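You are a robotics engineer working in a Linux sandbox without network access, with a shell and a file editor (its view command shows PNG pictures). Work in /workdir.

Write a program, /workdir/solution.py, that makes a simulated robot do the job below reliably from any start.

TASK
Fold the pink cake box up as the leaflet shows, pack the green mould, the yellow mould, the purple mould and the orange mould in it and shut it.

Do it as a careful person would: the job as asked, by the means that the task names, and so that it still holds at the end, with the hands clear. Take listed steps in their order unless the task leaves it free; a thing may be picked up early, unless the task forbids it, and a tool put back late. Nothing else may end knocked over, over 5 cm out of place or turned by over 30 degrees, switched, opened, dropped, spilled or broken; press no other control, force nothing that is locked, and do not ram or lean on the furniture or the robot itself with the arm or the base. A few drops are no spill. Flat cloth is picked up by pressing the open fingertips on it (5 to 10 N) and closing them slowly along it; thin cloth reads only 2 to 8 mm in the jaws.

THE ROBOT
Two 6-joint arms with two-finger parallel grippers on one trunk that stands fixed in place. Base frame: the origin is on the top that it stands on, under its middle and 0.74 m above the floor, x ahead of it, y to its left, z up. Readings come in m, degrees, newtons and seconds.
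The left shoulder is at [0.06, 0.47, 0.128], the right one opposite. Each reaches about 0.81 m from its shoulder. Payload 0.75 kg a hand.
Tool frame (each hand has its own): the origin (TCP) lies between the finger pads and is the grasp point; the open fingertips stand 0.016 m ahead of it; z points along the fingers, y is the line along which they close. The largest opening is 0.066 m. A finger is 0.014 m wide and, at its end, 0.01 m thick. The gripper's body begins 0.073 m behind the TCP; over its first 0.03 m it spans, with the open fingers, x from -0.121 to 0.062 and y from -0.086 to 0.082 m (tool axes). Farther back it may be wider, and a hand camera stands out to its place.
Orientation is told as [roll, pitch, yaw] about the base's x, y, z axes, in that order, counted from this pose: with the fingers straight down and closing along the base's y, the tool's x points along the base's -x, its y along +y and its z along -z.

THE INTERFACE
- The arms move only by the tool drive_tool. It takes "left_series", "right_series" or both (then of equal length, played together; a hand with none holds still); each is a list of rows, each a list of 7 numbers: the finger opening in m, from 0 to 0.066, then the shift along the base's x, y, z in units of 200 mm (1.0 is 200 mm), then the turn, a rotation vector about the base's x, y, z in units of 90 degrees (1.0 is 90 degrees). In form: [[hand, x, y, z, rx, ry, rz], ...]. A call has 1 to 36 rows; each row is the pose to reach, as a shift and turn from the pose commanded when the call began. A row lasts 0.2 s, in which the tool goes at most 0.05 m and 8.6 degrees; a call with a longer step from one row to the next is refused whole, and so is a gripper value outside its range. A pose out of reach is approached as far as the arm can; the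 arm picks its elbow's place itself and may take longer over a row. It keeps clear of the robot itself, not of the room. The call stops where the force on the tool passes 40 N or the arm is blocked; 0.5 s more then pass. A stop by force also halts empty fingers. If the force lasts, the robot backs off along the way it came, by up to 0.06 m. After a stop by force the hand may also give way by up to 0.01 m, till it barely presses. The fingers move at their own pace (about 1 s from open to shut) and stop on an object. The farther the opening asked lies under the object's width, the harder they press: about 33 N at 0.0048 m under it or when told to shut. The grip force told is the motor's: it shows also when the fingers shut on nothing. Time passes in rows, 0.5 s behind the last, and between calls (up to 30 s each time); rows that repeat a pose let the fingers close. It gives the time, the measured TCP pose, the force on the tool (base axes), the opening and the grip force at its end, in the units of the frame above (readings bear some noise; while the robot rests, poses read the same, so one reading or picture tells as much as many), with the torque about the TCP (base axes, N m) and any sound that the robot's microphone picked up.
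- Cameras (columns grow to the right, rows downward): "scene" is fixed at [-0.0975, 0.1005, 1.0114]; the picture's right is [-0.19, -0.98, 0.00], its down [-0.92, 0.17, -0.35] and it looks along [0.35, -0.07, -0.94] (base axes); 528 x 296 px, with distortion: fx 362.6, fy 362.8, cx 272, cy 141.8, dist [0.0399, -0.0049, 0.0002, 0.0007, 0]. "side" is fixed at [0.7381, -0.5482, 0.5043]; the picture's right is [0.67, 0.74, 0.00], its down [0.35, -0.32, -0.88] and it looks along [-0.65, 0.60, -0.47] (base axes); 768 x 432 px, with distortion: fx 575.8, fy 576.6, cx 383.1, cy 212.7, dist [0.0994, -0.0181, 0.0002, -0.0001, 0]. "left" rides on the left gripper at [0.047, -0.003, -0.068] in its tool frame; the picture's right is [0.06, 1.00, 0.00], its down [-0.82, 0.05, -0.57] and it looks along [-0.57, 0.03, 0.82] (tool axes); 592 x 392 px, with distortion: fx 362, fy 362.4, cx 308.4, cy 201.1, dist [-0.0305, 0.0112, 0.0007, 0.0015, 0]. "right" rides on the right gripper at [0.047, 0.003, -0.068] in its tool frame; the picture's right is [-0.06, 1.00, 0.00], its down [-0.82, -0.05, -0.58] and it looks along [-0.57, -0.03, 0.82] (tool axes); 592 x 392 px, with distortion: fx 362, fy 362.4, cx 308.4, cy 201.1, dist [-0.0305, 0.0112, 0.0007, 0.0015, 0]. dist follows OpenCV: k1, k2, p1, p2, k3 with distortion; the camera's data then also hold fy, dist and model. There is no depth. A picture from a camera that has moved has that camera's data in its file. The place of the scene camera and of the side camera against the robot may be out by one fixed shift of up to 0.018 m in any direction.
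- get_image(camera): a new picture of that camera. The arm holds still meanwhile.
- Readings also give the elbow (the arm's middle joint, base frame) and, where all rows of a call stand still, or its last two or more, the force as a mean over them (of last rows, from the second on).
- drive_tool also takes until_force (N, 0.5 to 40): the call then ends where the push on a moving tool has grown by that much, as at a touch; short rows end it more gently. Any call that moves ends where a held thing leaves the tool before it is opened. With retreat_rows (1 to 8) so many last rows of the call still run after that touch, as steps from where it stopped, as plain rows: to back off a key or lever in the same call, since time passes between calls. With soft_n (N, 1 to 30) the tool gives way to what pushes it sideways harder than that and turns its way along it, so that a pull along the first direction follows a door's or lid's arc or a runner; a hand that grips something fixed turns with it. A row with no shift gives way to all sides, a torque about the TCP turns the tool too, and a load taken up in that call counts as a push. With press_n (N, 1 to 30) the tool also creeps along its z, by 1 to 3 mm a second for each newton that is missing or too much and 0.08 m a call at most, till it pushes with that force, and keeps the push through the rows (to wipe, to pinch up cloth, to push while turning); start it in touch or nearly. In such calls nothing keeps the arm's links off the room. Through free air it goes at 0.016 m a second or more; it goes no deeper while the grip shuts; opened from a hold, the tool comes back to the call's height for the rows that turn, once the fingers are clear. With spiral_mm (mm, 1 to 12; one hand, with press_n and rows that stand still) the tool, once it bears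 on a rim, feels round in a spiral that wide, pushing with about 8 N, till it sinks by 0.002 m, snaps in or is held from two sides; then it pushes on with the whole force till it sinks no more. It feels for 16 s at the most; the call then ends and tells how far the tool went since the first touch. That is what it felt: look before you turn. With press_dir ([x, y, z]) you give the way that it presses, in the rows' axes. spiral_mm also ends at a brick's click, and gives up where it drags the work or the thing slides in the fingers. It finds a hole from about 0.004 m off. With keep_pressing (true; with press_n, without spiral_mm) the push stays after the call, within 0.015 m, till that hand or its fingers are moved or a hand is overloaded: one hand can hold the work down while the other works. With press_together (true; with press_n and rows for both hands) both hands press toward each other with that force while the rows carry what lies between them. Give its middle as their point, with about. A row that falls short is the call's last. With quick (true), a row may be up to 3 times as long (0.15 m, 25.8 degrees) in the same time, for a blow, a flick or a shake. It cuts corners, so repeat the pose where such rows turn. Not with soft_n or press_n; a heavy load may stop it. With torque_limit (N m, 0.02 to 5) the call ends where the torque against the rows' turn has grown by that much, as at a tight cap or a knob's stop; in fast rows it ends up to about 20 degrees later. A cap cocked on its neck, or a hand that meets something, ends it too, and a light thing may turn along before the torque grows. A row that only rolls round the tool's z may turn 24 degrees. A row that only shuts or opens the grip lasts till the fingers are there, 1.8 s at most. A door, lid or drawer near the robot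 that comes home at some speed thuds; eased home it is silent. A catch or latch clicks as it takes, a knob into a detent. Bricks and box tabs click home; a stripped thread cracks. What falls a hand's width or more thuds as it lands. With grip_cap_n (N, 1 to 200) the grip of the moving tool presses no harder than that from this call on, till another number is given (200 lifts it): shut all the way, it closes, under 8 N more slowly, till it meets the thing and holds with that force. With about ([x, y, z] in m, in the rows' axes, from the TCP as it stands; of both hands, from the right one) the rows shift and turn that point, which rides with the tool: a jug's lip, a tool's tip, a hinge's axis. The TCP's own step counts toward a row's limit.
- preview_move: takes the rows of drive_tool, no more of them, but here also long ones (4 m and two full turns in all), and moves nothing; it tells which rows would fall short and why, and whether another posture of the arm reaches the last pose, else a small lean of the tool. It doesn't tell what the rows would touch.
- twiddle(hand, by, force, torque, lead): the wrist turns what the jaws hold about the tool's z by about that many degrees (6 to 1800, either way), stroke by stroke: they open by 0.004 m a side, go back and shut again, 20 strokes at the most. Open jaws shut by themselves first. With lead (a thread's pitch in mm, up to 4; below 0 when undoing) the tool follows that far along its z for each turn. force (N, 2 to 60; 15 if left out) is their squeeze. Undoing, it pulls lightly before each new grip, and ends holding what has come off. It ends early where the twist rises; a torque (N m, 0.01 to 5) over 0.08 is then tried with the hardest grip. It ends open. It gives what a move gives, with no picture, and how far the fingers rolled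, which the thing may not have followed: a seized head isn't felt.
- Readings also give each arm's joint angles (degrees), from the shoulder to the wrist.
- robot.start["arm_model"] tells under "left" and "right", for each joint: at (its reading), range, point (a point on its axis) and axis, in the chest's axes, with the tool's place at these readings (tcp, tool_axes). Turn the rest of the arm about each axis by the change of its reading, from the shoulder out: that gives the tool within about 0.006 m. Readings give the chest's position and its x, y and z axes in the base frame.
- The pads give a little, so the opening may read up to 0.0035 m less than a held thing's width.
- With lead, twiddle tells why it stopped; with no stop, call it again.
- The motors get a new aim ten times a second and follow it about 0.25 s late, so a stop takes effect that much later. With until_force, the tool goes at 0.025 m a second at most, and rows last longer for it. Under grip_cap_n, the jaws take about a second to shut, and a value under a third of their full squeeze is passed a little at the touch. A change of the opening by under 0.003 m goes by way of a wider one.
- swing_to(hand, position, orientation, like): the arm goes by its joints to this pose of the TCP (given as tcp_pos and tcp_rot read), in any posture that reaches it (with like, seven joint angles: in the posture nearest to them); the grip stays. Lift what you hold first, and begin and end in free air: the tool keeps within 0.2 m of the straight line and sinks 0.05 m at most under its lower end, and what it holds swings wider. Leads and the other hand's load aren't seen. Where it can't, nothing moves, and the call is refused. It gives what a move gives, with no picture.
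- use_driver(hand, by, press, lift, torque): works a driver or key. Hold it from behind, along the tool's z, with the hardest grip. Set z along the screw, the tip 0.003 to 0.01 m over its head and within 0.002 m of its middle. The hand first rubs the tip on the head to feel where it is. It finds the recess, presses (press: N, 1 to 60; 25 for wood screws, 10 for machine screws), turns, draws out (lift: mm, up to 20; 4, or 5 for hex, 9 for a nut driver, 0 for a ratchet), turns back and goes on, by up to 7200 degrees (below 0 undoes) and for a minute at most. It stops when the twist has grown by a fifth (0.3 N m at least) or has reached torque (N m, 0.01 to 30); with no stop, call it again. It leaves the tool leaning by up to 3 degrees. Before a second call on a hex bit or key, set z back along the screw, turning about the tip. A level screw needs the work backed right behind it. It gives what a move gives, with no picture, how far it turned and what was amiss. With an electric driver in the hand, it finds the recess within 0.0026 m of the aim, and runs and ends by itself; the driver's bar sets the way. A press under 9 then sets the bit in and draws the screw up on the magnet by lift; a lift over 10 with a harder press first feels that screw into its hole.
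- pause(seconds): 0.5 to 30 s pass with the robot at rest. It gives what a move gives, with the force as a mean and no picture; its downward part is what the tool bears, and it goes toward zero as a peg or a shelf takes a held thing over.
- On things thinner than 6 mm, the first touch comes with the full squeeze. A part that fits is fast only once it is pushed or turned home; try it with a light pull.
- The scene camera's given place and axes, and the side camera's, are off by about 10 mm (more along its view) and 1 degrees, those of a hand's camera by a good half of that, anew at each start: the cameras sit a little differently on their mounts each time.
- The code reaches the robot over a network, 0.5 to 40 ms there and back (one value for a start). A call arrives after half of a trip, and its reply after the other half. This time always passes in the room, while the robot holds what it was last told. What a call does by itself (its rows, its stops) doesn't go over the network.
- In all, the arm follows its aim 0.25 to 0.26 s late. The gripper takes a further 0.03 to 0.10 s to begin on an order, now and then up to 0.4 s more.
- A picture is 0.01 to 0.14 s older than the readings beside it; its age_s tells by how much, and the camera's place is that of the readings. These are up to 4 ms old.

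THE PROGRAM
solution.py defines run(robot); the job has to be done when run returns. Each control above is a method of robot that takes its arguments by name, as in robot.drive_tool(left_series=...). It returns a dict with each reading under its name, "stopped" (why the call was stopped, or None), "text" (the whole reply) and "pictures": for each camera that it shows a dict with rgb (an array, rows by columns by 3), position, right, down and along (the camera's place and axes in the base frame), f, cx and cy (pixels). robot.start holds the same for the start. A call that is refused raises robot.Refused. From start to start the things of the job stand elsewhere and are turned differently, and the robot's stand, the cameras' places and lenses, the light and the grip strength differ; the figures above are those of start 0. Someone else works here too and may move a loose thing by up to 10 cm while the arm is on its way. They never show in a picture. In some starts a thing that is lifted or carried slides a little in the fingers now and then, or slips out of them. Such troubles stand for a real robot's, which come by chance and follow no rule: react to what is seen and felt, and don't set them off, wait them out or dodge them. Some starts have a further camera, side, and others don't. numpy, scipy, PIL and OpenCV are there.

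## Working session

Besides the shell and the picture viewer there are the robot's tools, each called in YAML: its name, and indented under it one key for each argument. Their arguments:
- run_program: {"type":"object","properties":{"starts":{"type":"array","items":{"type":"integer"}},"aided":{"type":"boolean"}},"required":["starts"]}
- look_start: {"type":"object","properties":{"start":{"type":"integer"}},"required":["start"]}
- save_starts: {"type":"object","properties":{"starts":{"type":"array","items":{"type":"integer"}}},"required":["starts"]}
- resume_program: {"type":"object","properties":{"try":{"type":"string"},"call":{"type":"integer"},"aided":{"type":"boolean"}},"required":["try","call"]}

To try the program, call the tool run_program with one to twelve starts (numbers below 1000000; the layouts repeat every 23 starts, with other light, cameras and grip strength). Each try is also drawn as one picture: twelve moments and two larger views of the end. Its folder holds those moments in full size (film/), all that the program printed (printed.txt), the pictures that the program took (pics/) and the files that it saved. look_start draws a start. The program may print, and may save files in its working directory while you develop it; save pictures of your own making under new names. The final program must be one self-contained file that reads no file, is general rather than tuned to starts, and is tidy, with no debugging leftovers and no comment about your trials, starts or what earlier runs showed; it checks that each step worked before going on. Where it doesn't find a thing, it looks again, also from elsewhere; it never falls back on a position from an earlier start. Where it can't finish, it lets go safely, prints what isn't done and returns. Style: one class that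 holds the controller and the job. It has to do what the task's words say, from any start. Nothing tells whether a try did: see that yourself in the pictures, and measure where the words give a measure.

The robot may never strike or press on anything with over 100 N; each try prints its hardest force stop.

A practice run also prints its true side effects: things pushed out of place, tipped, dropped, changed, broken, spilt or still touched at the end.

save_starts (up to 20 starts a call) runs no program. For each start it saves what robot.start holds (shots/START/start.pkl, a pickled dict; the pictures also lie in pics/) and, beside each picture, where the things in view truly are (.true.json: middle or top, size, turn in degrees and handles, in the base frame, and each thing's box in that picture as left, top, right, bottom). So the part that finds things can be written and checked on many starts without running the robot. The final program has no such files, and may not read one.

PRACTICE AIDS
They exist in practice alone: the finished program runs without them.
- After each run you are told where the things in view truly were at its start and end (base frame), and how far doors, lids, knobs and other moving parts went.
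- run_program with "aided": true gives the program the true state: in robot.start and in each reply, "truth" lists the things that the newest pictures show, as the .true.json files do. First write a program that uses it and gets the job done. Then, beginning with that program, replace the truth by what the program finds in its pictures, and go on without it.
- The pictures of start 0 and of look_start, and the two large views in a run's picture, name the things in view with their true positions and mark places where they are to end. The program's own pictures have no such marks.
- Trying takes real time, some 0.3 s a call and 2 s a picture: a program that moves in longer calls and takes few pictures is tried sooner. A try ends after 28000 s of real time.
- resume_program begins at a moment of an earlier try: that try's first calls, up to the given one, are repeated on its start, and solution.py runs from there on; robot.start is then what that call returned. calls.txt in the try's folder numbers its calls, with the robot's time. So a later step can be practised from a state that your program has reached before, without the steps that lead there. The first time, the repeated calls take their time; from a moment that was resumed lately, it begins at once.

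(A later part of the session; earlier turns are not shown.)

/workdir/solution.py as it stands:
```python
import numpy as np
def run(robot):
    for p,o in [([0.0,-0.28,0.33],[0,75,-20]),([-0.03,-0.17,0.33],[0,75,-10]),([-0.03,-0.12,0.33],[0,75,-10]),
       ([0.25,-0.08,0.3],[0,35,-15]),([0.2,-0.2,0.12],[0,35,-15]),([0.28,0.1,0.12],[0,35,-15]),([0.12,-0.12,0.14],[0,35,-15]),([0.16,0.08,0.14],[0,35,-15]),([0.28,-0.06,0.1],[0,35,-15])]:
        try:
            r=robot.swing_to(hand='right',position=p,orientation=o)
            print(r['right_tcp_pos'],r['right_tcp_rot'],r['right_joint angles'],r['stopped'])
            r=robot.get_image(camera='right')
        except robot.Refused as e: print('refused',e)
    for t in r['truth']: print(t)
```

View /workdir/tmp/v.png

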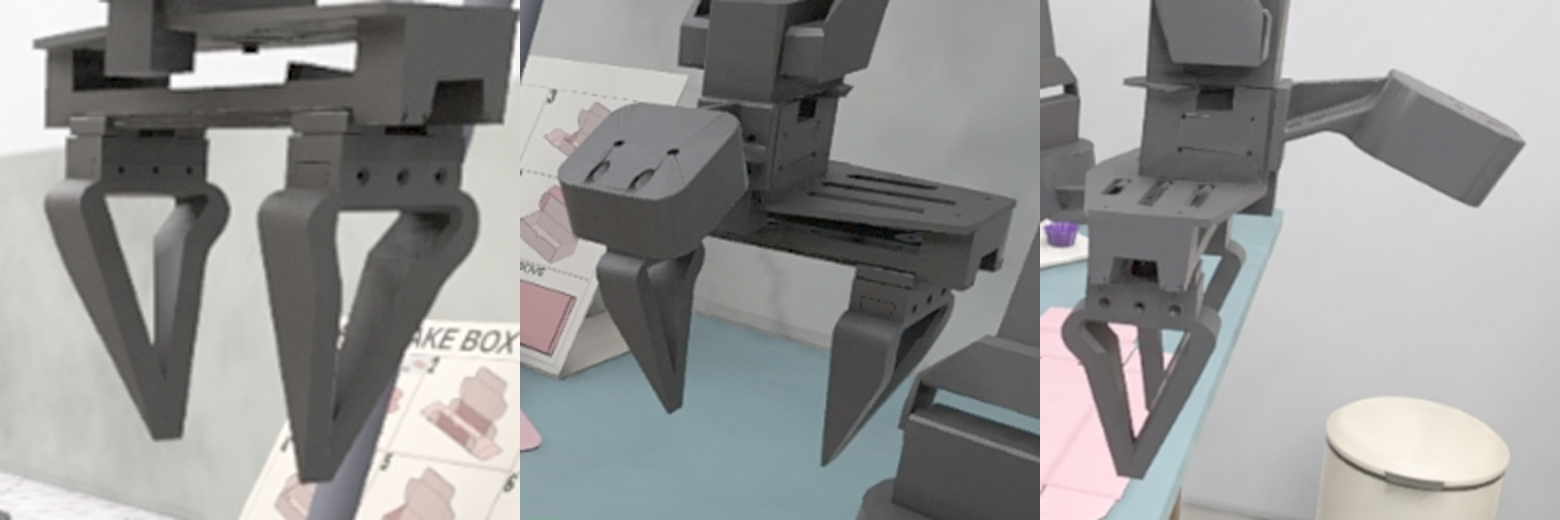

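```bash
mkdir -p /workdir/dev; cd /workdir/dev; cat > kin.py <<'E'
import numpy as np, cv2, pickle, time
from scipy.spatial.transform import Rotation as Rot
R0=np.diag([-1.,1.,-1.])
def rpy2R(o): return Rot.from_euler('xyz',o,degrees=True).as_matrix()@R0
def R2rpy(R): return Rot.from_matrix(R@R0).as_euler('xyz',degrees=True)
def rv(v): return cv2.Rodrigues(np.asarray(v,float))[0]
def logR(R): return Rot.from_matrix(R).as_rotvec()
def unit(v):
    v=np.asarray(v,float); return v/np.linalg.norm(v)
def Rz(d): return rv([0,0,np.radians(d)])
def frame(z,y=None,x=None):
    z=unit(z)
    if y is not None:
        y=np.asarray(y,float); y=unit(y-z*(y@z)); return np.c_[np.cross(y,z),y,z]
    x=np.asarray(x,float); x=unit(x-z*(x@z)); return np.c_[x,np.cross(z,x),z]
J6=[0,1,3,4,5,6]
class Kin:
    def __init__(s,start,hand):
        m=start['arm_model'][hand]; c=np.array([0,0,0.128])
        s.q0=np.radians(np.array(m['at'])[J6]); s.lim=np.radians(np.array(m['range'])[J6])
        s.pt=np.array(m['point'])[J6]+c; s.ax=np.array([unit(m['axis'][j]) for j in J6])
        s.p=np.array(m['tcp'])+c; s.R=Rot.from_matrix(np.array(m['tool_axes']).T).as_matrix()
    def fk(s,q,full=False):
        R=np.eye(3); t=np.zeros(3); P=[];A=[]
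        for j in range(6):
            P.append(R@s.pt[j]+t); A.append(R@s.ax[j])
            r=rv(s.ax[j]*(q[j]-s.q0[j])); t=t+R@(s.pt[j]-r@s.pt[j]); R=R@r
        if full: return R@s.p+t,R@s.R,np.array(P),np.array(A)
        return R@s.p+t,R@s.R
    def jac(s,q):
        p,R,P,A=s.fk(q,True); return np.r_[np.cross(A,p-P).T,A.T]
    def ik(s,p,R,q,it=60):
        q=np.array(q,float)
        for _ in range(it):
            a,b,P,A=s.fk(q,True); e=np.r_[p-a,0.2*logR(R@b.T)]
            if np.linalg.norm(e)<1e-4: return q,0.
            J=np.r_[np.cross(A,a-P).T,0.2*A.T]
            d=J.T@np.linalg.solve(J@J.T+1e-5*np.eye(6),e); d*=min(1,0.3/np.abs(d).max())
            q=np.clip(q+d,s.lim[:,0]+0.02,s.lim[:,1]-0.02)
        return q,np.linalg.norm(e)
    def best(s,p,R):
        sh=s.pt[1]; w=p-0.2*R[:,2]-sh; q1=np.arctan2(w[1],w[0])*s.ax[0][2]
        out=[]
        for q6 in (-2,0,2):
            q,e=s.ik(p,R,[q1,0.3,1.2,0,1.3,q6]); out.append((e+1e-5*abs(q[3]),q,e))
        _,q,e=min(out,key=lambda a:a[0]); return q,e
E
cat > exp1.py <<'E'
def run(robot):
    st=robot.start; K={h:Kin(st,h) for h in('left','right')}
    b=[t for t in st['truth'] if t['name']=='pink cake box'][0]
    c=np.array(b['centre']); B=Rz(b['yaw']-90)
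    rng=np.random.default_rng(1); log=[]
    camp=np.array([0.047,0,-0.068]); look=np.array([-0.57,0,0.82])
    for h,sg in(('right',-1),('left',1)):
        n=0
        while n<24:
            tgt=c+B@np.array([rng.uniform(-.1,.03),sg*rng.uniform(-0.02,.13),0])
            yaw=rng.uniform(-180,180); tilt=rng.uniform(0,35); az=rng.uniform(-180,180)
            d=Rz(az)@np.array([np.sin(np.radians(tilt)),0,-np.cos(np.radians(tilt))])
            R=frame(d,y=Rz(yaw)@[0,1,0])@rv([0,np.radians(35-10),0])
            dist=rng.uniform(.2,.36)
            p=tgt-d*dist-R@camp
            if p[2]<0.1 or p[0]<0.13: continue
            w=p-0.2*R[:,2]
            if w[0]<0.13: continue
            q,e=K[h].best(p,R)
            if e>1e-3 or abs(q[3])>1.5 or q[2]<0.25: continue
            like=np.insert(np.degrees(q),2,0).tolist()
            try: r=robot.swing_to(hand=h,position=p.tolist(),orientation=R2rpy(R).tolist(),like=like)
            except robot.Refused as ex: print('ref',ex); continue
            g=robot.get_image(camera=h)
            log.append(dict(h=h,p=p,R=R,q=q,r={k:v for k,v in r.items() if k not in('pictures',)},pic=g['pictures'][h],truth=g['truth'])); n+=1
        robot.swing_to(hand=h,position=[0.33,0.45*sg,0.25],orientation=[0,0,0])
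    g=robot.get_image(camera='scene')
    pickle.dump(dict(log=log,start=st,scene=g),open('log.pkl','wb'))
E
cat kin.py exp1.py > ../solution.py
```

```text
(no output)
```

run_program:
  starts: [9,11]
  aided: true

```text
start 9: the program ran to its end; ended at 116 s after 99 calls; force stops 0; side effects: none; picture: runs/006_start9/film.png
truly, at the start (base frame, m): pink cake box middle [0.29, 0.056, 0.002], turned 105.0 degrees; mould middle [0.124, 0.333, 0.021], turned -166.0 degrees; pink cake box inside top [0.287, 0.055, 0.003], turned 105.0 degrees; mould middle [0.042, 0.313, 0.021], turned -159.0 degrees; mould middle [0.143, 0.251, 0.021], turned -152.0 degrees; mould middle [0.062, 0.231, 0.021], turned -145.0 degrees; pink cake box right inner wall middle [0.239, 0.248, 0.002], turned to 0.0 degrees (shut 90.0, open 0.0); pink cake box right front ear middle [0.335, 0.201, 0.002], turned to -0.0 degrees (shut 90.0, open 0.0); pink cake box right wall top middle [0.247, 0.218, 0.002], turned to -0.0 degrees (shut 90.0, open 0.0); pink cake box left inner wall middle [0.342, -0.136, 0.002], turned to -0.0 degrees (shut 90.0, open 0.0); pink cake box right outer wall middle [0.255, 0.188, 0.002], turned to -0.0 degrees (shut 90.0, open 0.0); pink cake box left wall top middle [0.334, -0.106, 0.002], turned to -0.0 degrees (shut 90.0, open 0.0); small white board middle [0.093, 0.282, 0.005], turned -166.0 degrees; pink cake box left outer wall middle [0.326, -0.076, 0.002], turned to -0.0 degrees (shut 90.0, open 0.0); pink cake box right back ear middle [0.179, 0.159, 0.002], turned to 0.0 degrees (shut 90.0, open 0.0)
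truly, at the end (base frame, m): pink cake box middle [0.29, 0.056, 0.002], turned 105.0 degrees; mould middle [0.124, 0.333, 0.021], turned -166.0 degrees; pink cake box inside top [0.287, 0.055, 0.003], turned 105.0 degrees; mould middle [0.042, 0.313, 0.021], turned -159.0 degrees; mould middle [0.143, 0.251, 0.021], turned -152.0 degrees; mould middle [0.062, 0.231, 0.021], turned -145.0 degrees; pink cake box right inner wall middle [0.239, 0.248, 0.002], turned to 0.0 degrees (shut 90.0, open 0.0); pink cake box right wall top middle [0.247, 0.218, 0.002], turned to -0.0 degrees (shut 90.0, open 0.0); pink cake box right front ear middle [0.335, 0.201, 0.002], turned to -0.0 degrees (shut 90.0, open 0.0); pink cake box right outer wall middle [0.255, 0.188, 0.002], turned to -0.0 degrees (shut 90.0, open 0.0); small white board middle [0.093, 0.282, 0.005], turned -166.0 degrees; pink cake box left inner wall middle [0.342, -0.136, 0.002], turned to -0.0 degrees (shut 90.0, open 0.0); pink cake box right back ear middle [0.179, 0.159, 0.002], turned to 0.0 degrees (shut 90.0, open 0.0); pink cake box left wall top middle [0.334, -0.106, 0.002], turned to -0.0 degrees (shut 90.0, open 0.0); pink cake box left back ear middle [0.246, -0.089, 0.002], turned to 0.0 degrees (shut 90.0, open 0.0); pink cake box left outer wall middle [0.326, -0.076, 0.002], turned to -0.0 degrees (shut 90.0, open 0.0)
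truly, parts that move: pink cake box right inner wall turns from 90 (shut) to 0 (open) degrees: 0 at the start, 0 to 0 on the way, 0 at the end; pink cake box right front ear turns from 90 (shut) to 0 (open) degrees: -0 at the start, -0 to -0 on the way, -0 at the end; pink cake box right wall top turns from 90 (shut) to 0 (open) degrees: -0 at the start, -0 to -0 on the way, -0 at the end; pink cake box left inner wall turns from 90 (shut) to 0 (open) degrees: -0 at the start, -0 to -0 on the way, -0 at the end; pink cake box right outer wall turns from 90 (shut) to 0 (open) degrees: -0 at the start, -0 to -0 on the way, -0 at the end; pink cake box left wall top turns from 90 (shut) to 0 (open) degrees: -0 at the start, -0 to -0 on the way, -0 at the end; pink cake box left outer wall turns from 90 (shut) to 0 (open) degrees: -0 at the start, -0 to -0 on the way, -0 at the end; pink cake box right back ear turns from 90 (shut) to 0 (open) degrees: 0 at the start, 0 to 0 on the way, 0 at the end

start 11: the program ran to its end; ended at 133 s after 99 calls; force stops 0; side effects: none; picture: runs/006_start11/film.png
truly, at the start (base frame, m): pink cake box middle [0.222, -0.118, 0.002], turned 89.0 degrees; mould middle [0.07, 0.339, 0.02], turned -129.0 degrees; pink cake box inside top [0.218, -0.118, 0.003], turned 89.0 degrees; mould middle [0.017, 0.274, 0.02], turned -122.0 degrees; mould middle [0.135, 0.286, 0.02], turned -115.0 degrees; mould middle [0.083, 0.221, 0.02], turned -108.0 degrees; pink cake box left inner wall middle [0.218, -0.317, 0.002], turned to 0.0 degrees (shut 90.0, open 0.0); pink cake box left front ear middle [0.3, -0.248, 0.002], turned to -0.0 degrees (shut 90.0, open 0.0); pink cake box left wall top middle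 [0.218, -0.286, 0.002], turned to 0.0 degrees (shut 90.0, open 0.0); pink cake box left outer wall middle [0.219, -0.255, 0.002], turned to -0.0 degrees (shut 90.0, open 0.0); small white board middle [0.076, 0.28, 0.005], turned -129.0 degrees; pink cake box right inner wall middle [0.226, 0.08, 0.002], turned to 0.0 degrees (shut 90.0, open 0.0); pink cake box left back ear middle [0.139, -0.245, 0.002], turned to 0.0 degrees (shut 90.0, open 0.0); pink cake box right wall top middle [0.225, 0.05, 0.002], turned to 0.0 degrees (shut 90.0, open 0.0); pink cake box front wall middle [0.304, -0.12, 0.002], turned to -0.0 degrees (shut 90.0, open 0.0); pink cake box right front ear middle [0.305, 0.009, 0.002], turned to -0.0 degrees (shut 90.0, open 0.0)
truly, at the end (base frame, m): pink cake box middle [0.222, -0.118, 0.002], turned 89.0 degrees; mould middle [0.07, 0.339, 0.02], turned -129.0 degrees; pink cake box inside top [0.218, -0.118, 0.003], turned 89.0 degrees; mould middle [0.017, 0.274, 0.02], turned -122.0 degrees; mould middle [0.135, 0.286, 0.02], turned -115.0 degrees; mould middle [0.083, 0.221, 0.02], turned -108.0 degrees; pink cake box left inner wall middle [0.218, -0.317, 0.002], turned to 0.0 degrees (shut 90.0, open 0.0); pink cake box left wall top middle [0.218, -0.286, 0.002], turned to 0.0 degrees (shut 90.0, open 0.0); pink cake box left front ear middle [0.3, -0.248, 0.002], turned to -0.0 degrees (shut 90.0, open 0.0); pink cake box left outer wall middle [0.219, -0.255, 0.002], turned to -0.0 degrees (shut 90.0, open 0.0); pink cake box left back ear middle [0.139, -0.245, 0.002], turned to 0.0 degrees (shut 90.0, open 0.0); small white board middle [0.076, 0.28, 0.005], turned -129.0 degrees; pink cake box front wall middle [0.304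, -0.12, 0.002], turned to -0.0 degrees (shut 90.0, open 0.0); pink cake box left lid wing middle [0.056, -0.232, 0.002], turned to 0.0 degrees (shut 90.0, open 0.0)
truly, parts that move: pink cake box left inner wall turns from 90 (shut) to 0 (open) degrees: 0 at the start, 0 to 0 on the way, 0 at the end; pink cake box left front ear turns from 90 (shut) to 0 (open) degrees: -0 at the start, -0 to -0 on the way, -0 at the end; pink cake box left wall top turns from 90 (shut) to 0 (open) degrees: 0 at the start, 0 to 0 on the way, 0 at the end; pink cake box left outer wall turns from 90 (shut) to 0 (open) degrees: -0 at the start, -0 to -0 on the way, -0 at the end; pink cake box right inner wall turns from 90 (shut) to 0 (open) degrees: 0 at the start, 0 to 0 on the way, 0 at the end; pink cake box left back ear turns from 90 (shut) to 0 (open) degrees: 0 at the start, 0 to 0 on the way, 0 at the end; pink cake box right wall top turns from 90 (shut) to 0 (open) degrees: 0 at the start, 0 to 0 on the way, 0 at the end; pink cake box front wall turns from 90 (shut) to 0 (open) degrees: -0 at the start, -0 to -0 on the way, -0 at the end
```

```bash
cd /workdir/dev; ls ../runs/006_start9; cat > vis.py <<'E'
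from kin import *
def camR(pic): return Rot.from_matrix(np.c_[pic['right'],pic['down'],pic['along']]).as_matrix()
def proj(pic,P,R=None,t=None):
    R=camR(pic) if R is None else R; t=np.asarray(pic['position']) if t is None else t
    X=(np.asarray(P)-t)@R; z=np.maximum(X[...,2],1e-4); x=X[...,0]/z; y=X[...,1]/z
    k1,k2,p1,p2,k3=pic['dist']; r=np.minimum(x*x+y*y,2.5); f=1+k1*r+k2*r*r+k3*r**3
    return np.stack([pic['f']*(x*f+2*p1*x*y+p2*(r+2*x*x))+pic['cx'],pic['fy']*(y*f+p1*(r+2*y*y)+2*p2*x*y)+pic['cy']],-1)
PIV={'back wall':(-.0541,0),'front wall':(.0541,0),'left back ear':(-.0826,-.105),'right back ear':(-.0826,.105),'left front ear':(.0826,-.105),'right front ear':(.0826,.105),
'left inner wall':(0,-.1711),'right inner wall':(0,.1711),'left outer wall':(0,-.1082),'right outer wall':(0,.1082),'left wall top':(0,-.1643),'right wall top':(0,.1643)}
def truepose(truths):
    A=[];B=[]
    for tr in truths:
        for t in tr:
            n=t['name'][14:]
            if n in PIV: A.append(PIV[n]);B.append(t['pivot'][:2])
            if t['name']=='pink cake box': A.append((0,0));B.append(t['centre'][:2])
    U=np.unique(np.c_[A,B],axis=0);A=U[:,:2];B=U[:,2:]
    a=A-A.mean(0);b=B-B.mean(0); th=np.arctan2((a[:,0]*b[:,1]-a[:,1]*b[:,0]).sum(),(a*b).sum())
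    R=Rz(np.degrees(th)); return np.r_[B.mean(0)-R[:2,:2]@A.mean(0),0],R
def rect(pic,c,B,R=None,t=None,res=0.0005,z=0.003,xr=(-.28,.13),yr=(-.25,.25)):
    X,Y=np.meshgrid(np.arange(*xr,res),np.arange(*yr,res),indexing='ij')
    P=np.stack([X,Y,np.full_like(X,z)],-1)@B.T+c
    uv=proj(pic,P,R,t).astype(np.float32)
    return cv2.remap(pic['rgb'],uv[...,0],uv[...,1],cv2.INTER_CUBIC)
E
python3 - <<'E'
from vis import *
d=pickle.load(open('../runs/006_start9/log.pkl','rb')); L=d['log']
c,B=truepose([l['truth'] for l in L]); print(c,np.degrees(np.arctan2(B[1,0],B[0,0])))
ims=[]
for i,l in enumerate(L[::2]):
    im=rect(l['pic'],c,B,res=0.0018)[:,:,::-1].copy(); cv2.putText(im,str(2*i),(3,15),0,.5,(0,255,255)); ims.append(im)
cv2.imwrite('../tmp/v.png',np.vstack([np.hstack(ims[i:i+6]) for i in range(0,24,6)]))
E
```

```text
calls.txt
film
film.png
log.pkl
pics
printed.txt
solution.py
[0.29038462 0.05576923 0.        ] 14.977741693488333
```

View /workdir/tmp/v.png

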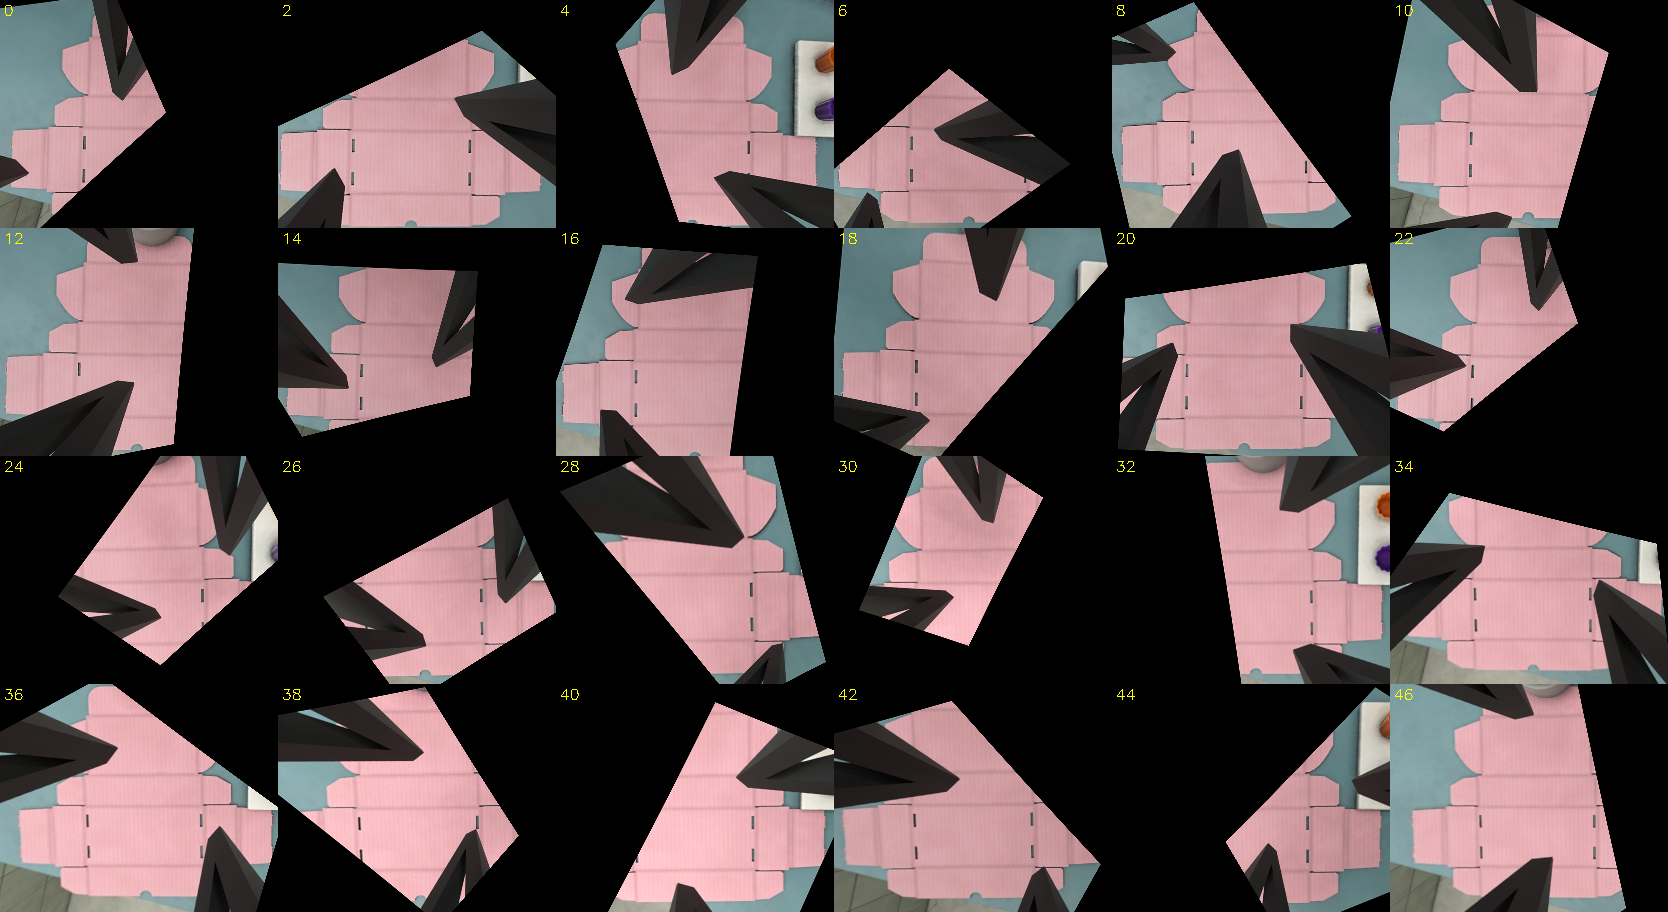

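```bash
cd /workdir/dev; cat > mosaic.py <<'E'
from vis import *
from scipy.optimize import least_squares
from scipy.ndimage import map_coordinates, gaussian_filter
half=[(.1094,0),(.1094,.105),(.107,.105),(.105,.130),(.092,.152),(.066,.152),(.056,.140),(.056,.108),(.054,.108),(.054,.164),(.050,.164),(.050,.226),(0,.226)]
half+=[(-x,y) for x,y in half[-2:0:-1]]
half+=[(-.110,.097),(-.125,.122),(-.150,.136),(-.180,.138),(-.209,.097),(-.215,.097),(-.215,.094),(-.245,.094),(-.258,.088),(-.264,.074),(-.264,0)]
def outline(half):
    h=np.array(half); return np.r_[h,h[-2:0:-1]*[1,-1]]
def pink(rgb):
    f=rgb.astype(np.float32); return (f[...,0]-f[...,1])
def dark(rgb): return cv2.dilate((cv2.morphologyEx((rgb.max(-1)<75).astype(np.uint8),cv2.MORPH_OPEN,np.ones((7,7)))),np.ones((9,9)))>0
def align(pic,c,B,T,x0,sig,res):
    f=pink(pic['rgb']); m=dark(pic['rgb']); hi=np.percentile(f,85); f=np.clip(f/(0.8*hi),-.0,1)
    X,Y=np.meshgrid(np.arange(-.29,.14,res),np.arange(-.26,.26,res),indexing='ij')
    for s in sig:
        Ts=gaussian_filter(T,s/res); sel=(Ts>0.03)&(Ts<0.97); st=max(1,int(sel.sum()/4000))
        P=(np.stack([X[sel],Y[sel],np.full(sel.sum(),.003)],-1)@B.T+c)[::st]; tv=Ts[sel][::st]
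        px=s*362/0.28; w=gaussian_filter((~m).astype(np.float32),px); fs=gaussian_filter(f*(~m),px)/np.maximum(w,1e-3)
        def uvf(x): return proj(pic,P,rv(x[:3])@camR(pic),pic['position']+x[3:])
        uv=uvf(x0); ok=map_coordinates(w,uv.T[::-1],order=1)>0.9
        ok&=(uv[:,0]>8)&(uv[:,0]<584)&(uv[:,1]>8)&(uv[:,1]<384)
        r=least_squares(lambda x:np.r_[(map_coordinates(fs,uvf(x)[ok].T[::-1],order=1,mode='nearest')-tv[ok]),x[:3]*3,x[3:]*20],x0,loss='soft_l1',f_scale=.2,x_scale=[.01]*3+[.003]*3,diff_step=None)
        x0=r.x
    return x0,np.sqrt(np.mean(r.fun**2)),ok.sum()
if __name__=='__main__':
    res=0.001
    T=np.zeros((430,520),np.uint8); o=outline(half)
    cv2.fillPoly(T,[np.round(np.c_[(o[:,1]+.26)/res,(o[:,0]+.29)/res]*16).astype(np.int32)],255,cv2.LINE_AA,4)
    for sx in(1,-1):
        for sy in(1,-1): T[int(290+sx*27-10):int(290+sx*27+11),int(260+sy*101-2):int(260+sy*101+3)]=0
    T=T/255.
    acc=[];out=[]
    for run in('006_start9','006_start11'):
        d=pickle.load(open(f'../runs/{run}/log.pkl','rb')); L=d['log']; c,B=truepose([l['truth'] for l in L])
        for i,l in enumerate(L):
            x,e,n=align(l['pic'],c,B,T,np.zeros(6),(.012,.006,.003,.0015),res)
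            out.append((run,i,x,e,n))
            if e<0.17 and n>1200:
                p=l['pic']; R=rv(x[:3])@camR(p); t=p['position']+x[3:]
                im=rect(p,c,B,R,t,res=.0005,yr=(-.24975,.25)).astype(np.float16); mk=rect(dict(p,rgb=(~dark(p['rgb'])).astype(np.uint8)*255),c,B,R,t,res=.0005,yr=(-.24975,.25))>250
                acc.append((im,mk))
    print(np.round([o[3] for o in out],2),len(acc))
    S=sum(a.astype(np.float32)*m[...,None] for a,m in acc); W=sum(m.astype(np.float32) for a,m in acc)
    S=S+S[:,::-1];W=W+W[:,::-1]
    np.save('mos.npy',S/np.maximum(W,1)[...,None]); pickle.dump(out,open('al.pkl','wb'))
E
time python3 mosaic.py
cat > showmos.py <<'E'
import numpy as np,cv2
M=np.load('mos.npy')[:,490:]
M=np.clip((M-[120,90,100])*2.2,0,255).astype(np.uint8).transpose(1,0,2)[:,:,::-1]
im=cv2.resize(M,None,fx=2,fy=2,interpolation=cv2.INTER_CUBIC)
def px(x,y): return (int(round((x+.28)/.00025+.5)),int(round((y+.00475)/.00025+.5)))
for x in range(-280,131,10):
    for y in range(0,250,10): cv2.circle(im,px(x/1e3,y/1e3),1 if x%50 or y%50 else 3,(0,255,0),-1)
    if x%50==0: cv2.putText(im,str(x),px(x/1e3,.245),0,.5,(0,255,255))
for y in range(0,250,50): cv2.putText(im,str(y),px(-.278,y/1e3),0,.5,(0,255,255))
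cv2.imwrite('../tmp/v.png',im)
E
python3 showmos.py
```

```text
[0.28 0.24 0.25 0.24 0.26 0.26 0.22 0.2  0.25 0.16 0.24 0.14 0.3  0.22
 0.22 0.17 0.27 0.31 0.29 0.21 0.2  0.25 0.27 0.15 0.19 0.26 0.19 0.24
 0.26 0.18 0.21 0.21 0.25 0.23 0.23 0.21 0.25 0.2  0.23 0.25 0.2  0.28
 0.22 0.18 0.2  0.21 0.27 0.22 0.21 0.28 0.29 0.32 0.24 0.2  0.2  0.24
 0.24 0.36 0.21 0.19 0.28 0.21 0.24 0.22 0.26 0.26 0.28 0.33 0.2  0.3
 0.24 0.19 0.23 0.19 0.26 0.22 0.23 0.14 0.2  0.2  0.23 0.19 0.24 0.24
 0.15 0.29 0.22 0.23 0.24 0.24 0.24 0.21 0.23 0.2  0.2  0.22] 6
real	1m28.559s
user	2m8.131s
sys	0m1.194s
```

View /workdir/tmp/v.png

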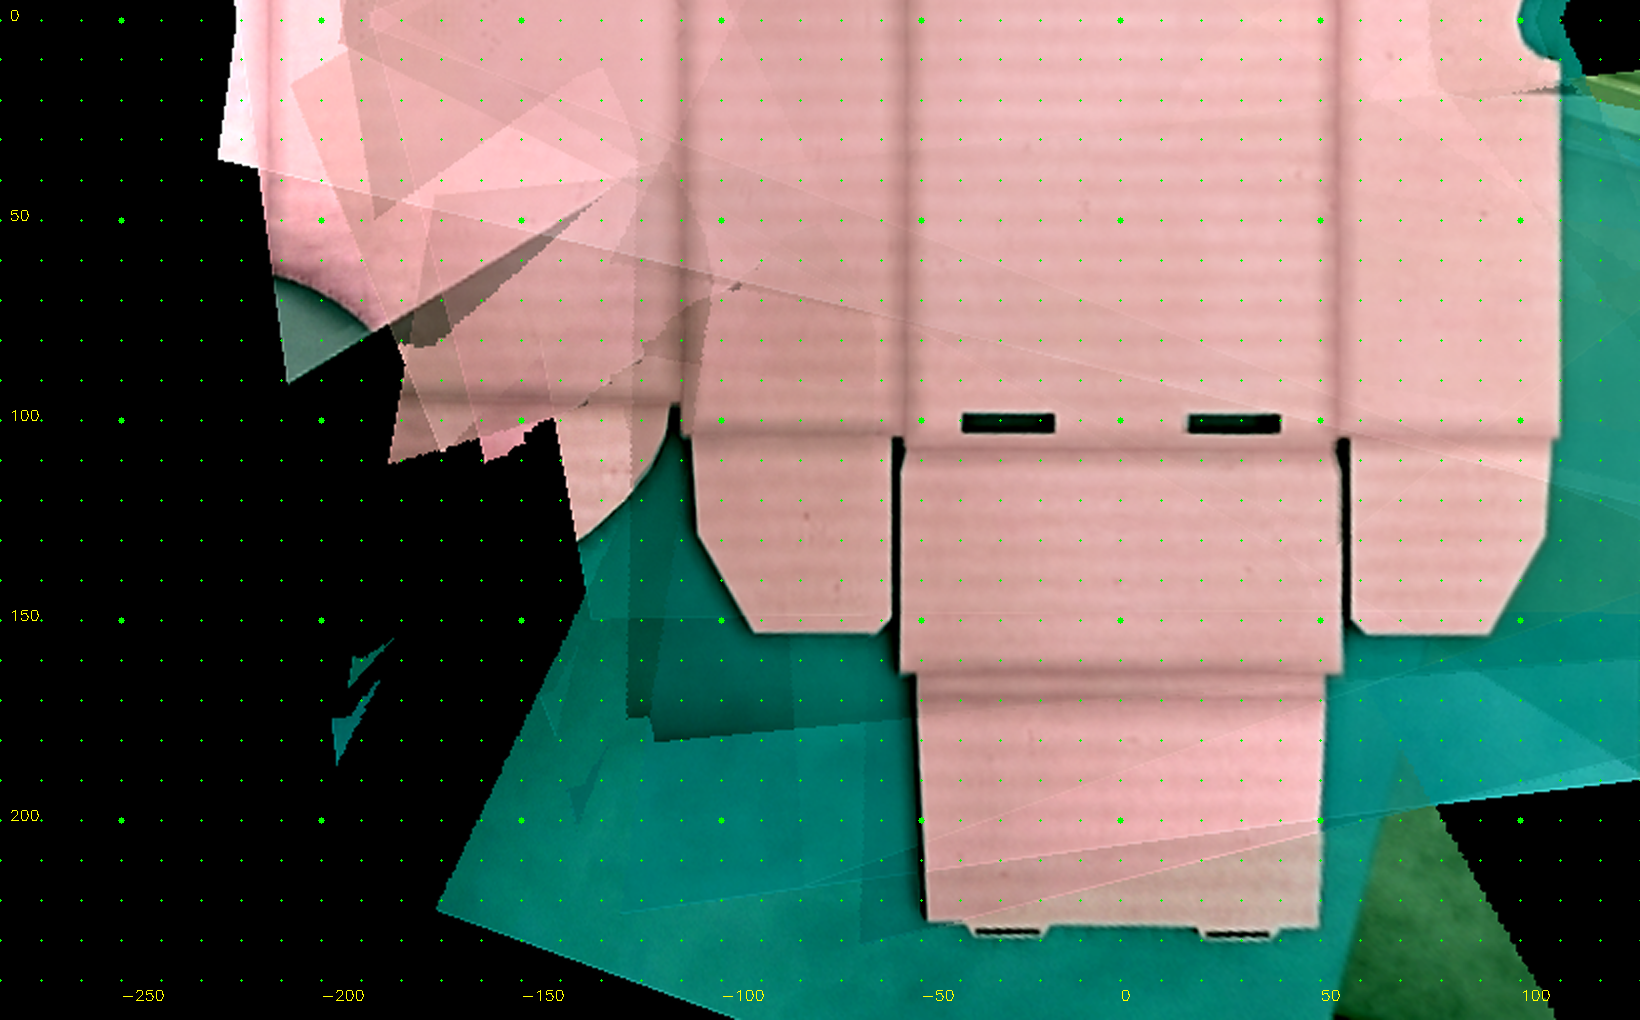

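```bash
cd /workdir/dev; python3 - <<'E'
s=open('mosaic.py').read()
a=s.index('half=[');b=s.index('def outline')
s=s[:a]+'''half=[(100,0),(103,7),(110,10.5),(110,105),(108,105)]
mid=[(106.5,129),(92.5,153.5),(61,153.5),(57.5,150),(57.5,105),(54,105),(55.3,112),(55.3,164.3),(51,164.3),(49.3,226),(39,226),(37,229),(21,229),(19,226)]
half+=mid+[(-x,y) for x,y in mid[::-1]]
half+=[(-108,105),(-110,105),(-110,97),(-112.5,97),(-113.5,104),(-117,112),(-123,119),(-136,130),(-150,138),(-181,141),(-209,97),(-215,97),(-215,94),(-245,93),(-258,88),(-264,74),(-264,0)]
half=np.array(half)/1000
'''+s[b:]
s=s.replace("int(290+sx*27-10):int(290+sx*27+11)","int(290+sx*28-11):int(290+sx*28+12)").replace("e<0.17 and n>1200","e<0.2 and n>900").replace("align(l['pic'],c,B,T,np.zeros(6),(.012,.006,.003,.0015),res)","align(l['pic'],c,B,T,old[len(out)][2],(.005,.002),res)").replace("acc=[];out=[]","acc=[];out=[];old=pickle.load(open('al.pkl','rb'))")
open('mosaic.py','w').write(s)
E
time python3 mosaic.py; python3 showmos.py
```

```text
[0.17 0.14 0.17 0.16 0.2  0.17 0.1  0.07 0.16 0.11 0.14 0.07 0.22 0.14
 0.13 0.1  0.18 0.25 0.19 0.14 0.12 0.16 0.18 0.1  0.13 0.2  0.11 0.15
 0.2  0.1  0.12 0.1  0.18 0.14 0.16 0.13 0.16 0.12 0.14 0.17 0.12 0.25
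 0.16 0.1  0.09 0.11 0.22 0.16 0.15 0.19 0.24 0.26 0.21 0.16 0.12 0.17
 0.17 0.32 0.14 0.12 0.26 0.13 0.18 0.16 0.21 0.19 0.22 0.18 0.13 0.27
 0.19 0.14 0.14 0.11 0.17 0.14 0.15 0.05 0.13 0.11 0.14 0.1  0.16 0.18
 0.06 0.23 0.14 0.16 0.16 0.17 0.18 0.12 0.17 0.12 0.09 0.16] 78
real	1m28.079s
user	1m45.389s
sys	0m9.587s
```

View /workdir/tmp/v.png

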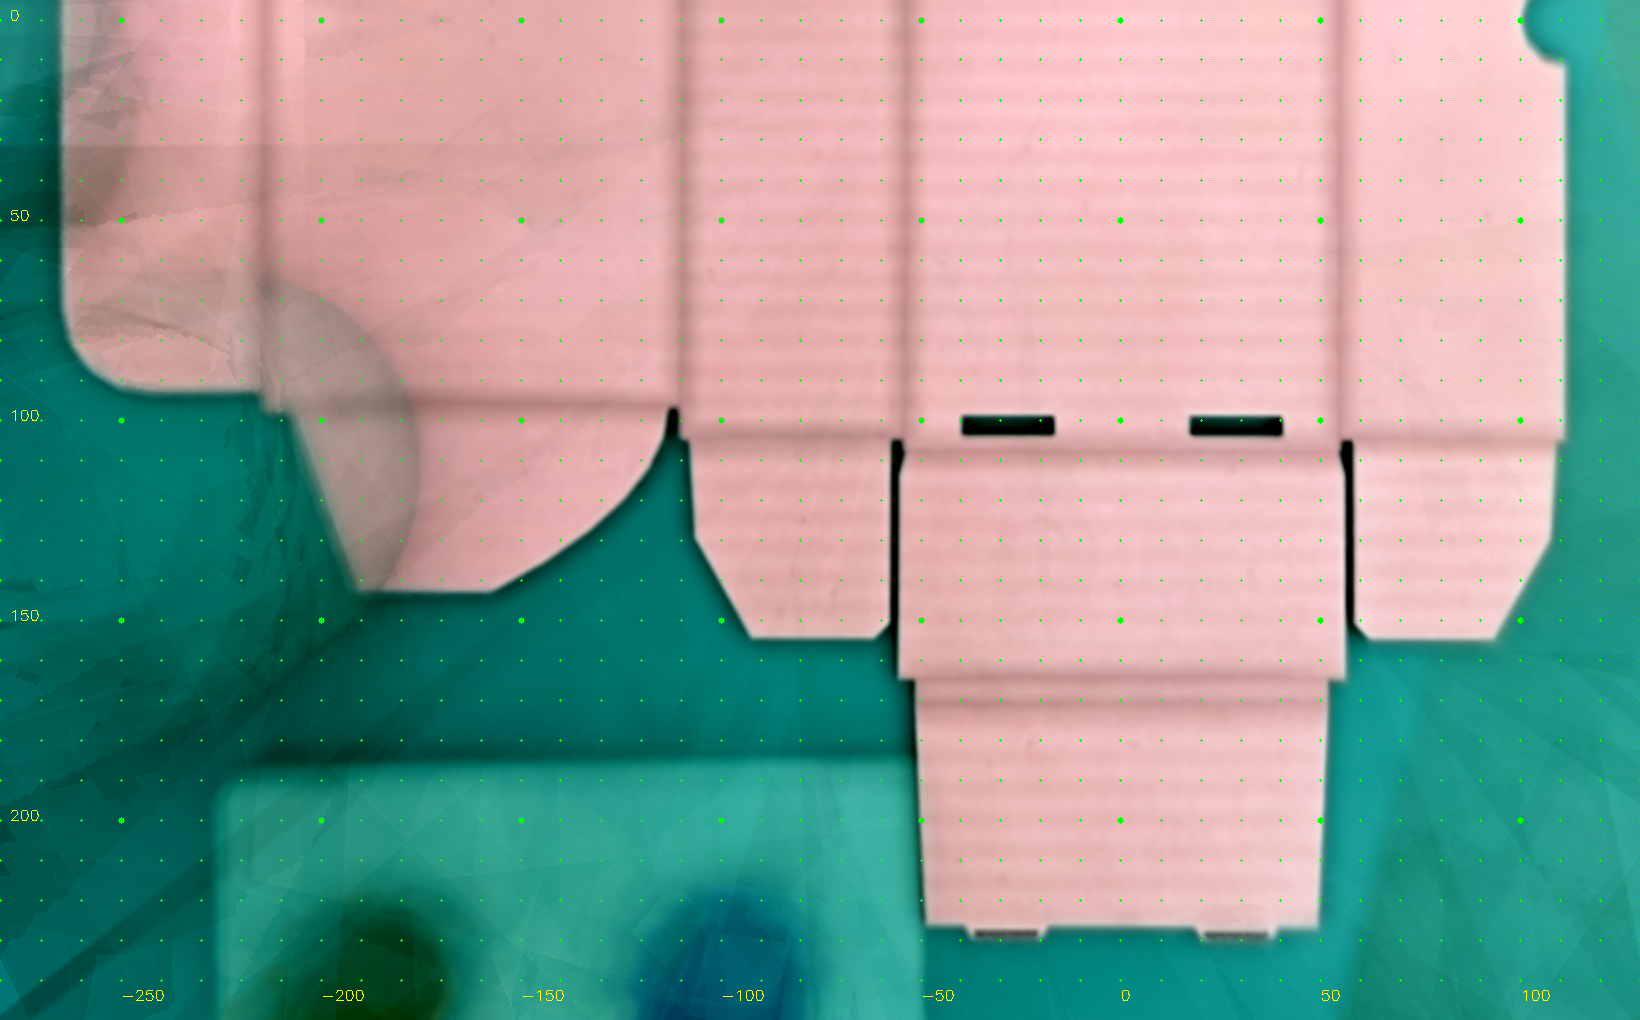

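```bash
cd /workdir/dev; cat > edge.py <<'E'
from vis import *
from scipy.ndimage import map_coordinates
half=[(100.5,0),(103.5,7.3),(110.5,10.5),(110.5,105),(108.3,105)]
mid=[(107,130),(93,154),(61.5,154),(57.7,150.5),(57.7,105),(54,105),(55.6,112),(55.6,164.5),(51.5,164.5),(49,226.5),(39,226.5),(37.5,229.3),(19.5,229.3),(18,226.5)]
half+=mid+[(-x,y) for x,y in mid[::-1]]
half+=[(-108.3,105),(-110.5,105),(-110.5,97),(-113,97),(-113.7,104),(-117,112),(-123,119.5),(-136,130),(-157,143),(-191,143),(-209,97.5),(-215,97.5),(-215,93),(-247,93),(-256,90.5),(-262.5,84),(-265,75),(-265,0)]
half=np.array(half)/1000; OUT=np.r_[half,half[-2:0:-1]*[1,-1]]
def samples(poly,step=.003,minlen=.008):
    P=[];N=[];I=[]
    for i,(a,b) in enumerate(zip(poly,np.roll(poly,-1,0))):
        L=np.linalg.norm(b-a)
        if L<minlen: continue
        d=(b-a)/L
        for s in np.arange(.002,L-.0015,step): P.append(a+d*s);N.append([d[1],-d[0]]);I.append(i)
    return np.array(P),np.array(N),np.array(I)
SP,SN,SI=samples(OUT)
for sx in(1,-1):
    for sy in(1,-1):
        a,b,c=samples(np.array([(17,99),(17,103.7),(40,103.7),(40,99)])/1000,.002,.004)
        SP=np.r_[SP,a*[sx,sy]];SN=np.r_[SN,b*[sx,sy]];SI=np.r_[SI,c+1000]
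def pinkness(rgb):
    f=rgb.astype(np.float32); return cv2.GaussianBlur(f[...,0]-f[...,1],(0,0),.6)
def dark(rgb): return cv2.dilate((cv2.morphologyEx((rgb.max(-1)<85).astype(np.uint8),cv2.MORPH_OPEN,np.ones((11,11)))),np.ones((11,11)))>0
def find(f,m,uv,n,w):
    s=np.arange(-w-2,w+2.01,.5); G=uv[:,None]+n[:,None]*s[None,:,None]
    v=map_coordinates(f,[G[...,1],G[...,0]],order=1,cval=np.nan); bad=map_coordinates(m.astype(np.float32),[G[...,1],G[...,0]],order=1,cval=1)>0
    g=v[:,:-4]-v[:,4:]; g[np.isnan(g)|bad[:,2:-2]]=0; g*=np.exp(-.5*(s[2:-2]/(1.5*w))**2)
    k=np.clip(g.argmax(1),1,g.shape[1]-2); i=np.arange(len(k)); a,b,c=g[i,k-1],g[i,k],g[i,k+1]
    off=s[2:-2][k]+.25*(a-c)/np.minimum(a-2*b+c,-1e-6)
    return off,(b>14)&(a>0)&(c>0)&(np.abs(off)<w)
def refine(pic,c,B,R,t,ws=(14,8,5,3,3),prior=(.05,.02)):
    f=pinkness(pic['rgb']);m=dark(pic['rgb']);P=np.c_[SP,np.full(len(SP),.003)]@B.T+c;N=np.c_[SN,np.zeros(len(SN))]@B.T
    for w in ws:
        uv=proj(pic,P,R,t); T=np.cross([0,0,1],N); tg=proj(pic,P+T*1e-3,R,t)-uv; n=np.c_[tg[:,1],-tg[:,0]]; n/=np.linalg.norm(n,axis=1)[:,None]+1e-9
        n*=np.sign(((proj(pic,P+N*1e-3,R,t)-uv)*n).sum(1))[:,None]
        off,ok=find(f,m,uv,n,w); ok&=((P-t)@R[:,2]>.02); tgt=(uv+n*off[:,None])[ok]; n=n[ok]
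        if ok.sum()<20: return R,t,9,0,None,None
        for it in range(6):
            fun=lambda x:((proj(pic,P[ok],rv(x[:3])@R,t+x[3:])-tgt)*n).sum(1)
            r=fun(np.zeros(6)); J=np.stack([(fun(e*1e-5)-r)/1e-5 for e in np.eye(6)],1)
            W=1/(1+(r/max(.4,w/4*.7**it))**2); H=J.T@(J*W[:,None])
            x=-np.linalg.solve(H+np.diag([1/.01**2]*3+[1/.003**2]*3)*(1 if w>3 else .01),J.T@(W*r)); R=rv(x[:3])@R;t=t+x[3:]
    return R,t,np.median(np.abs(r)),ok.sum(),H,(ok,r)
if __name__=='__main__':
    old=pickle.load(open('al.pkl','rb'));k=0;out=[];res={}
    for run in('006_start9','006_start11'):
        d=pickle.load(open(f'../runs/{run}/log.pkl','rb')); L=d['log']; c,B=truepose([l['truth'] for l in L])
        for i,l in enumerate(L):
            x=old[k][2];k+=1;p=l['pic']
            R,t,e,n,H,rr=refine(p,c,B,rv(x[:3])@camR(p),p['position']+x[3:],ws=(8,5,3,3,3))
            out.append(dict(run=run,h=l['h'],R=R,t=t,e=e,n=n,H=H,r=l['r'],Rc=camR(p),tc=p['position'],cmd=(l['p'],l['R'])))
            if rr:
                for s,v in zip(SI[rr[0]],rr[1]): res.setdefault(s,[]).append(v)
    pickle.dump(out,open('poses.pkl','wb'))
    np.set_printoptions(precision=1,suppress=True,linewidth=200)
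    for o in out[::4]:
        h=o['h'];r=o['r'];Rt=rpy2R(r[h+'_tcp_rot']);pt=np.array(r[h+'_tcp_pos'])
        dR=o['R']@o['Rc'].T; tip=o['t']+dR@(pt-o['tc'])
        print(h[0],o['n'],'%.2f'%o['e'],'rot',np.degrees(logR(dR)),'tool',np.degrees(Rt.T@logR(dR)),'tcp',(tip-pt)*1e3,'sag',(pt-o['cmd'][0])*1e3,np.array(r[h+'_joint angles'])[J6].round(0))
    print({int(k):round(float(np.median(v)),1) for k,v in sorted(res.items()) if abs(np.median(v))>.25})
E
time python3 edge.py
```

```text
r 244 0.27 rot [1.  1.4 0.7] tool [ 1.7  0.6 -0.4] tcp [  0.8 -10.7  -4.9] sag [ -0.3  -3.  -10. ] [  79.   35.   56.  -27.   93. -164.]
r 233 0.29 rot [1.4 0.7 0.3] tool [ 0.3 -1.5 -0.5] tcp [-11.8  -0.9  -5.3] sag [ 0.9 -3.1 -9.5] [ 62.  33.  54.   6.  96. -66.]
r 303 0.25 rot [ 0.4  0.2 -0.6] tool [-0.5  0.1  0.6] tcp [ 5.5  6.6 -2.6] sag [ 1.8 -0.7 -8. ] [ 58. -11. 122.  34.  44.  77.]
r 202 0.30 rot [0.  0.8 0.4] tool [ 0.9  0.2 -0.2] tcp [ 2.3  0.9 -8. ] sag [  0.2  -3.1 -10.6] [ 73.  28.  57.   5.  84. 150.]
r 247 0.35 rot [0.  1.  0.1] tool [-0.9 -0.1 -0.3] tcp [-9.4  4.6 -8.8] sag [ 0.3 -3.7 -7.7] [ 72.  17.  80. -13.  96. -18.]
r 320 0.20 rot [1.  0.2 0.3] tool [-0.8 -0.1 -0.8] tcp [-5.5  8.6 -5.9] sag [  0.8   2.7 -17.5] [ 59.  36.  47.  25. 109.  39.]
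l 109 0.17 rot [-1.9 -2.  -1.2] tool [-2.9 -0.2  0.4] tcp [-3.1 -6.9 -9.4] sag [-1.6  3.7 -5.8] [ 66.  21.  82.  -8.  94. -59.]
l 228 0.29 rot [ 0.5 -2.  -0.6] tool [-2.1 -0.5 -0.3] tcp [ -1.1  -3.7 -13.4] sag [ 0.2  0.4 -3.4] [ 41.  31.  74.  16. 112. -17.]
l 250 0.26 rot [ 0.3 -1.2 -0.2] tool [0.9 0.1 0.9] tcp [-3.7 -8.2 -4. ] sag [ 1.6 -0.4 -7. ] [ 64. -23. 117.   6.  54. 171.]
l 384 0.28 rot [-0.2 -1.9 -0.4] tool [-0.7 -1.8  0.6] tcp [ 3.9 -6.2 -6.5] sag [-0.5 -1.1 -8.9] [71. -2. 97.  8. 84. 45.]
l 257 0.22 rot [ 0.9 -1.5 -0.3] tool [ 0.8 -1.2  0.9] tcp [-1.9 -3.1 -8.5] sag [-4.4  3.3 -8.9] [ 51.  -4. 106.  25.  59. 116.]
l 263 0.24 rot [ 1.1 -1.9 -0.5] tool [ 0.8 -2.1  0.1] tcp [ -4.5   0.8 -10.4] sag [-3.   2.2 -6.7] [ 48.  20.  84.  25.  91. 100.]
r 203 0.17 rot [-0.  -3.8  2.5] tool [ 2.2 -3.6 -1.7] tcp [ 2.5  2.4 -1. ] sag [-0.1 -3.  -6.7] [ 52.  13.  82.  14. 106.  35.]
r 222 0.26 rot [ 0.7 -3.2  3.2] tool [ 3.3 -0.9 -3.1] tcp [ 4.3  1.2 -4.4] sag [-3.2 -2.9 -6.4] [54. 10. 97. 21. 90. -9.]
r 214 0.23 rot [-0.9 -4.9  2.6] tool [-1.  -4.5 -3.2] tcp [-0.4 -0.  -3.1] sag [ -0.8  -0.2 -10.1] [52.  4. 98. 25. 81. 84.]
r 197 0.31 rot [ 0.8 -1.8  3.3] tool [ 2.9 -1.8 -1.8] tcp [ 5.6 11.7  3.5] sag [-0.9 -3.1 -5. ] [ 78.   5. 100. -13. 103.  -0.]
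r 235 0.41 rot [-1.  -3.3  3.9] tool [-0.7  3.  -4.2] tcp [-1.2  9.6  4.4] sag [ 0.2 -1.4 -6.5] [  66.  -10.  115.   -6.   68. -116.]
r 190 0.15 rot [-0.5 -2.9  3. ] tool [ 3.2 -1.6 -2.3] tcp [ 5.9  1.6 -0.7] sag [-1.7  0.4 -1.7] [ 45.   4. 101.  11.  94.   5.]
l 321 0.21 rot [-1.5 -3.  -1.8] tool [0.8 2.9 2.3] tcp [-12.8 -12.3   1.3] sag [  0.1   4.9 -12.4] [  74.   22.   70.   -8.   65. -162.]
l 162 0.13 rot [-2.4 -2.4 -0.9] tool [-0.3 -3.   1.7] tcp [-6.4 -8.4 -6.1] sag [  1.2   0.9 -18.2] [72. 34. 64. 18. 87. 24.]
l 253 0.20 rot [-1.2 -2.7 -0.1] tool [ 2.7 -0.7  0.9] tcp [-10.3  -6.6  -7.8] sag [ -0.9   2.1 -10.8] [ 62.  47.  39.  28. 102. 122.]
l 226 0.13 rot [-1.9 -2.9 -0.9] tool [2.6 0.8 2.3] tcp [-8.1 -7.9 -1.3] sag [ 1.9  1.2 -5.2] [ 67.  22.  75.  18.  60. 128.]
l 262 0.25 rot [ 0.8 -3.2  0.2] tool [ 2.  -1.8  1.8] tcp [-8.2 -5.8 -7.2] sag [ -0.5  -0.8 -10.9] [ 43.   1. 109.  58.  67.  93.]
l 247 0.21 rot [-1.7 -2.2 -0.9] tool [0.8 2.5 1.3] tcp [-10.6 -12.1   0.5] sag [  3.5  -3.  -18.8] [  79.   26.   49.   -1.   87. -165.]
{6: -1.1, 18: 0.3, 20: 0.3, 22: 0.4, 30: -0.7, 37: 0.5, 38: 0.5, 40: -0.5, 41: -0.3, 45: 0.5, 46: 0.8, 47: 1.4, 48: 0.5, 51: 0.6, 52: 1.0, 53: 1.0, 59: -0.4, 61: 0.6, 62: 0.5, 68: 0.4, 69: -0.6, 77: 0.4, 79: 0.3, 81: 0.3, 85: 0.3, 93: -1.1, 1002: -0.4}
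real	0m7.519s
user	0m7.455s
sys	0m0.192s
```

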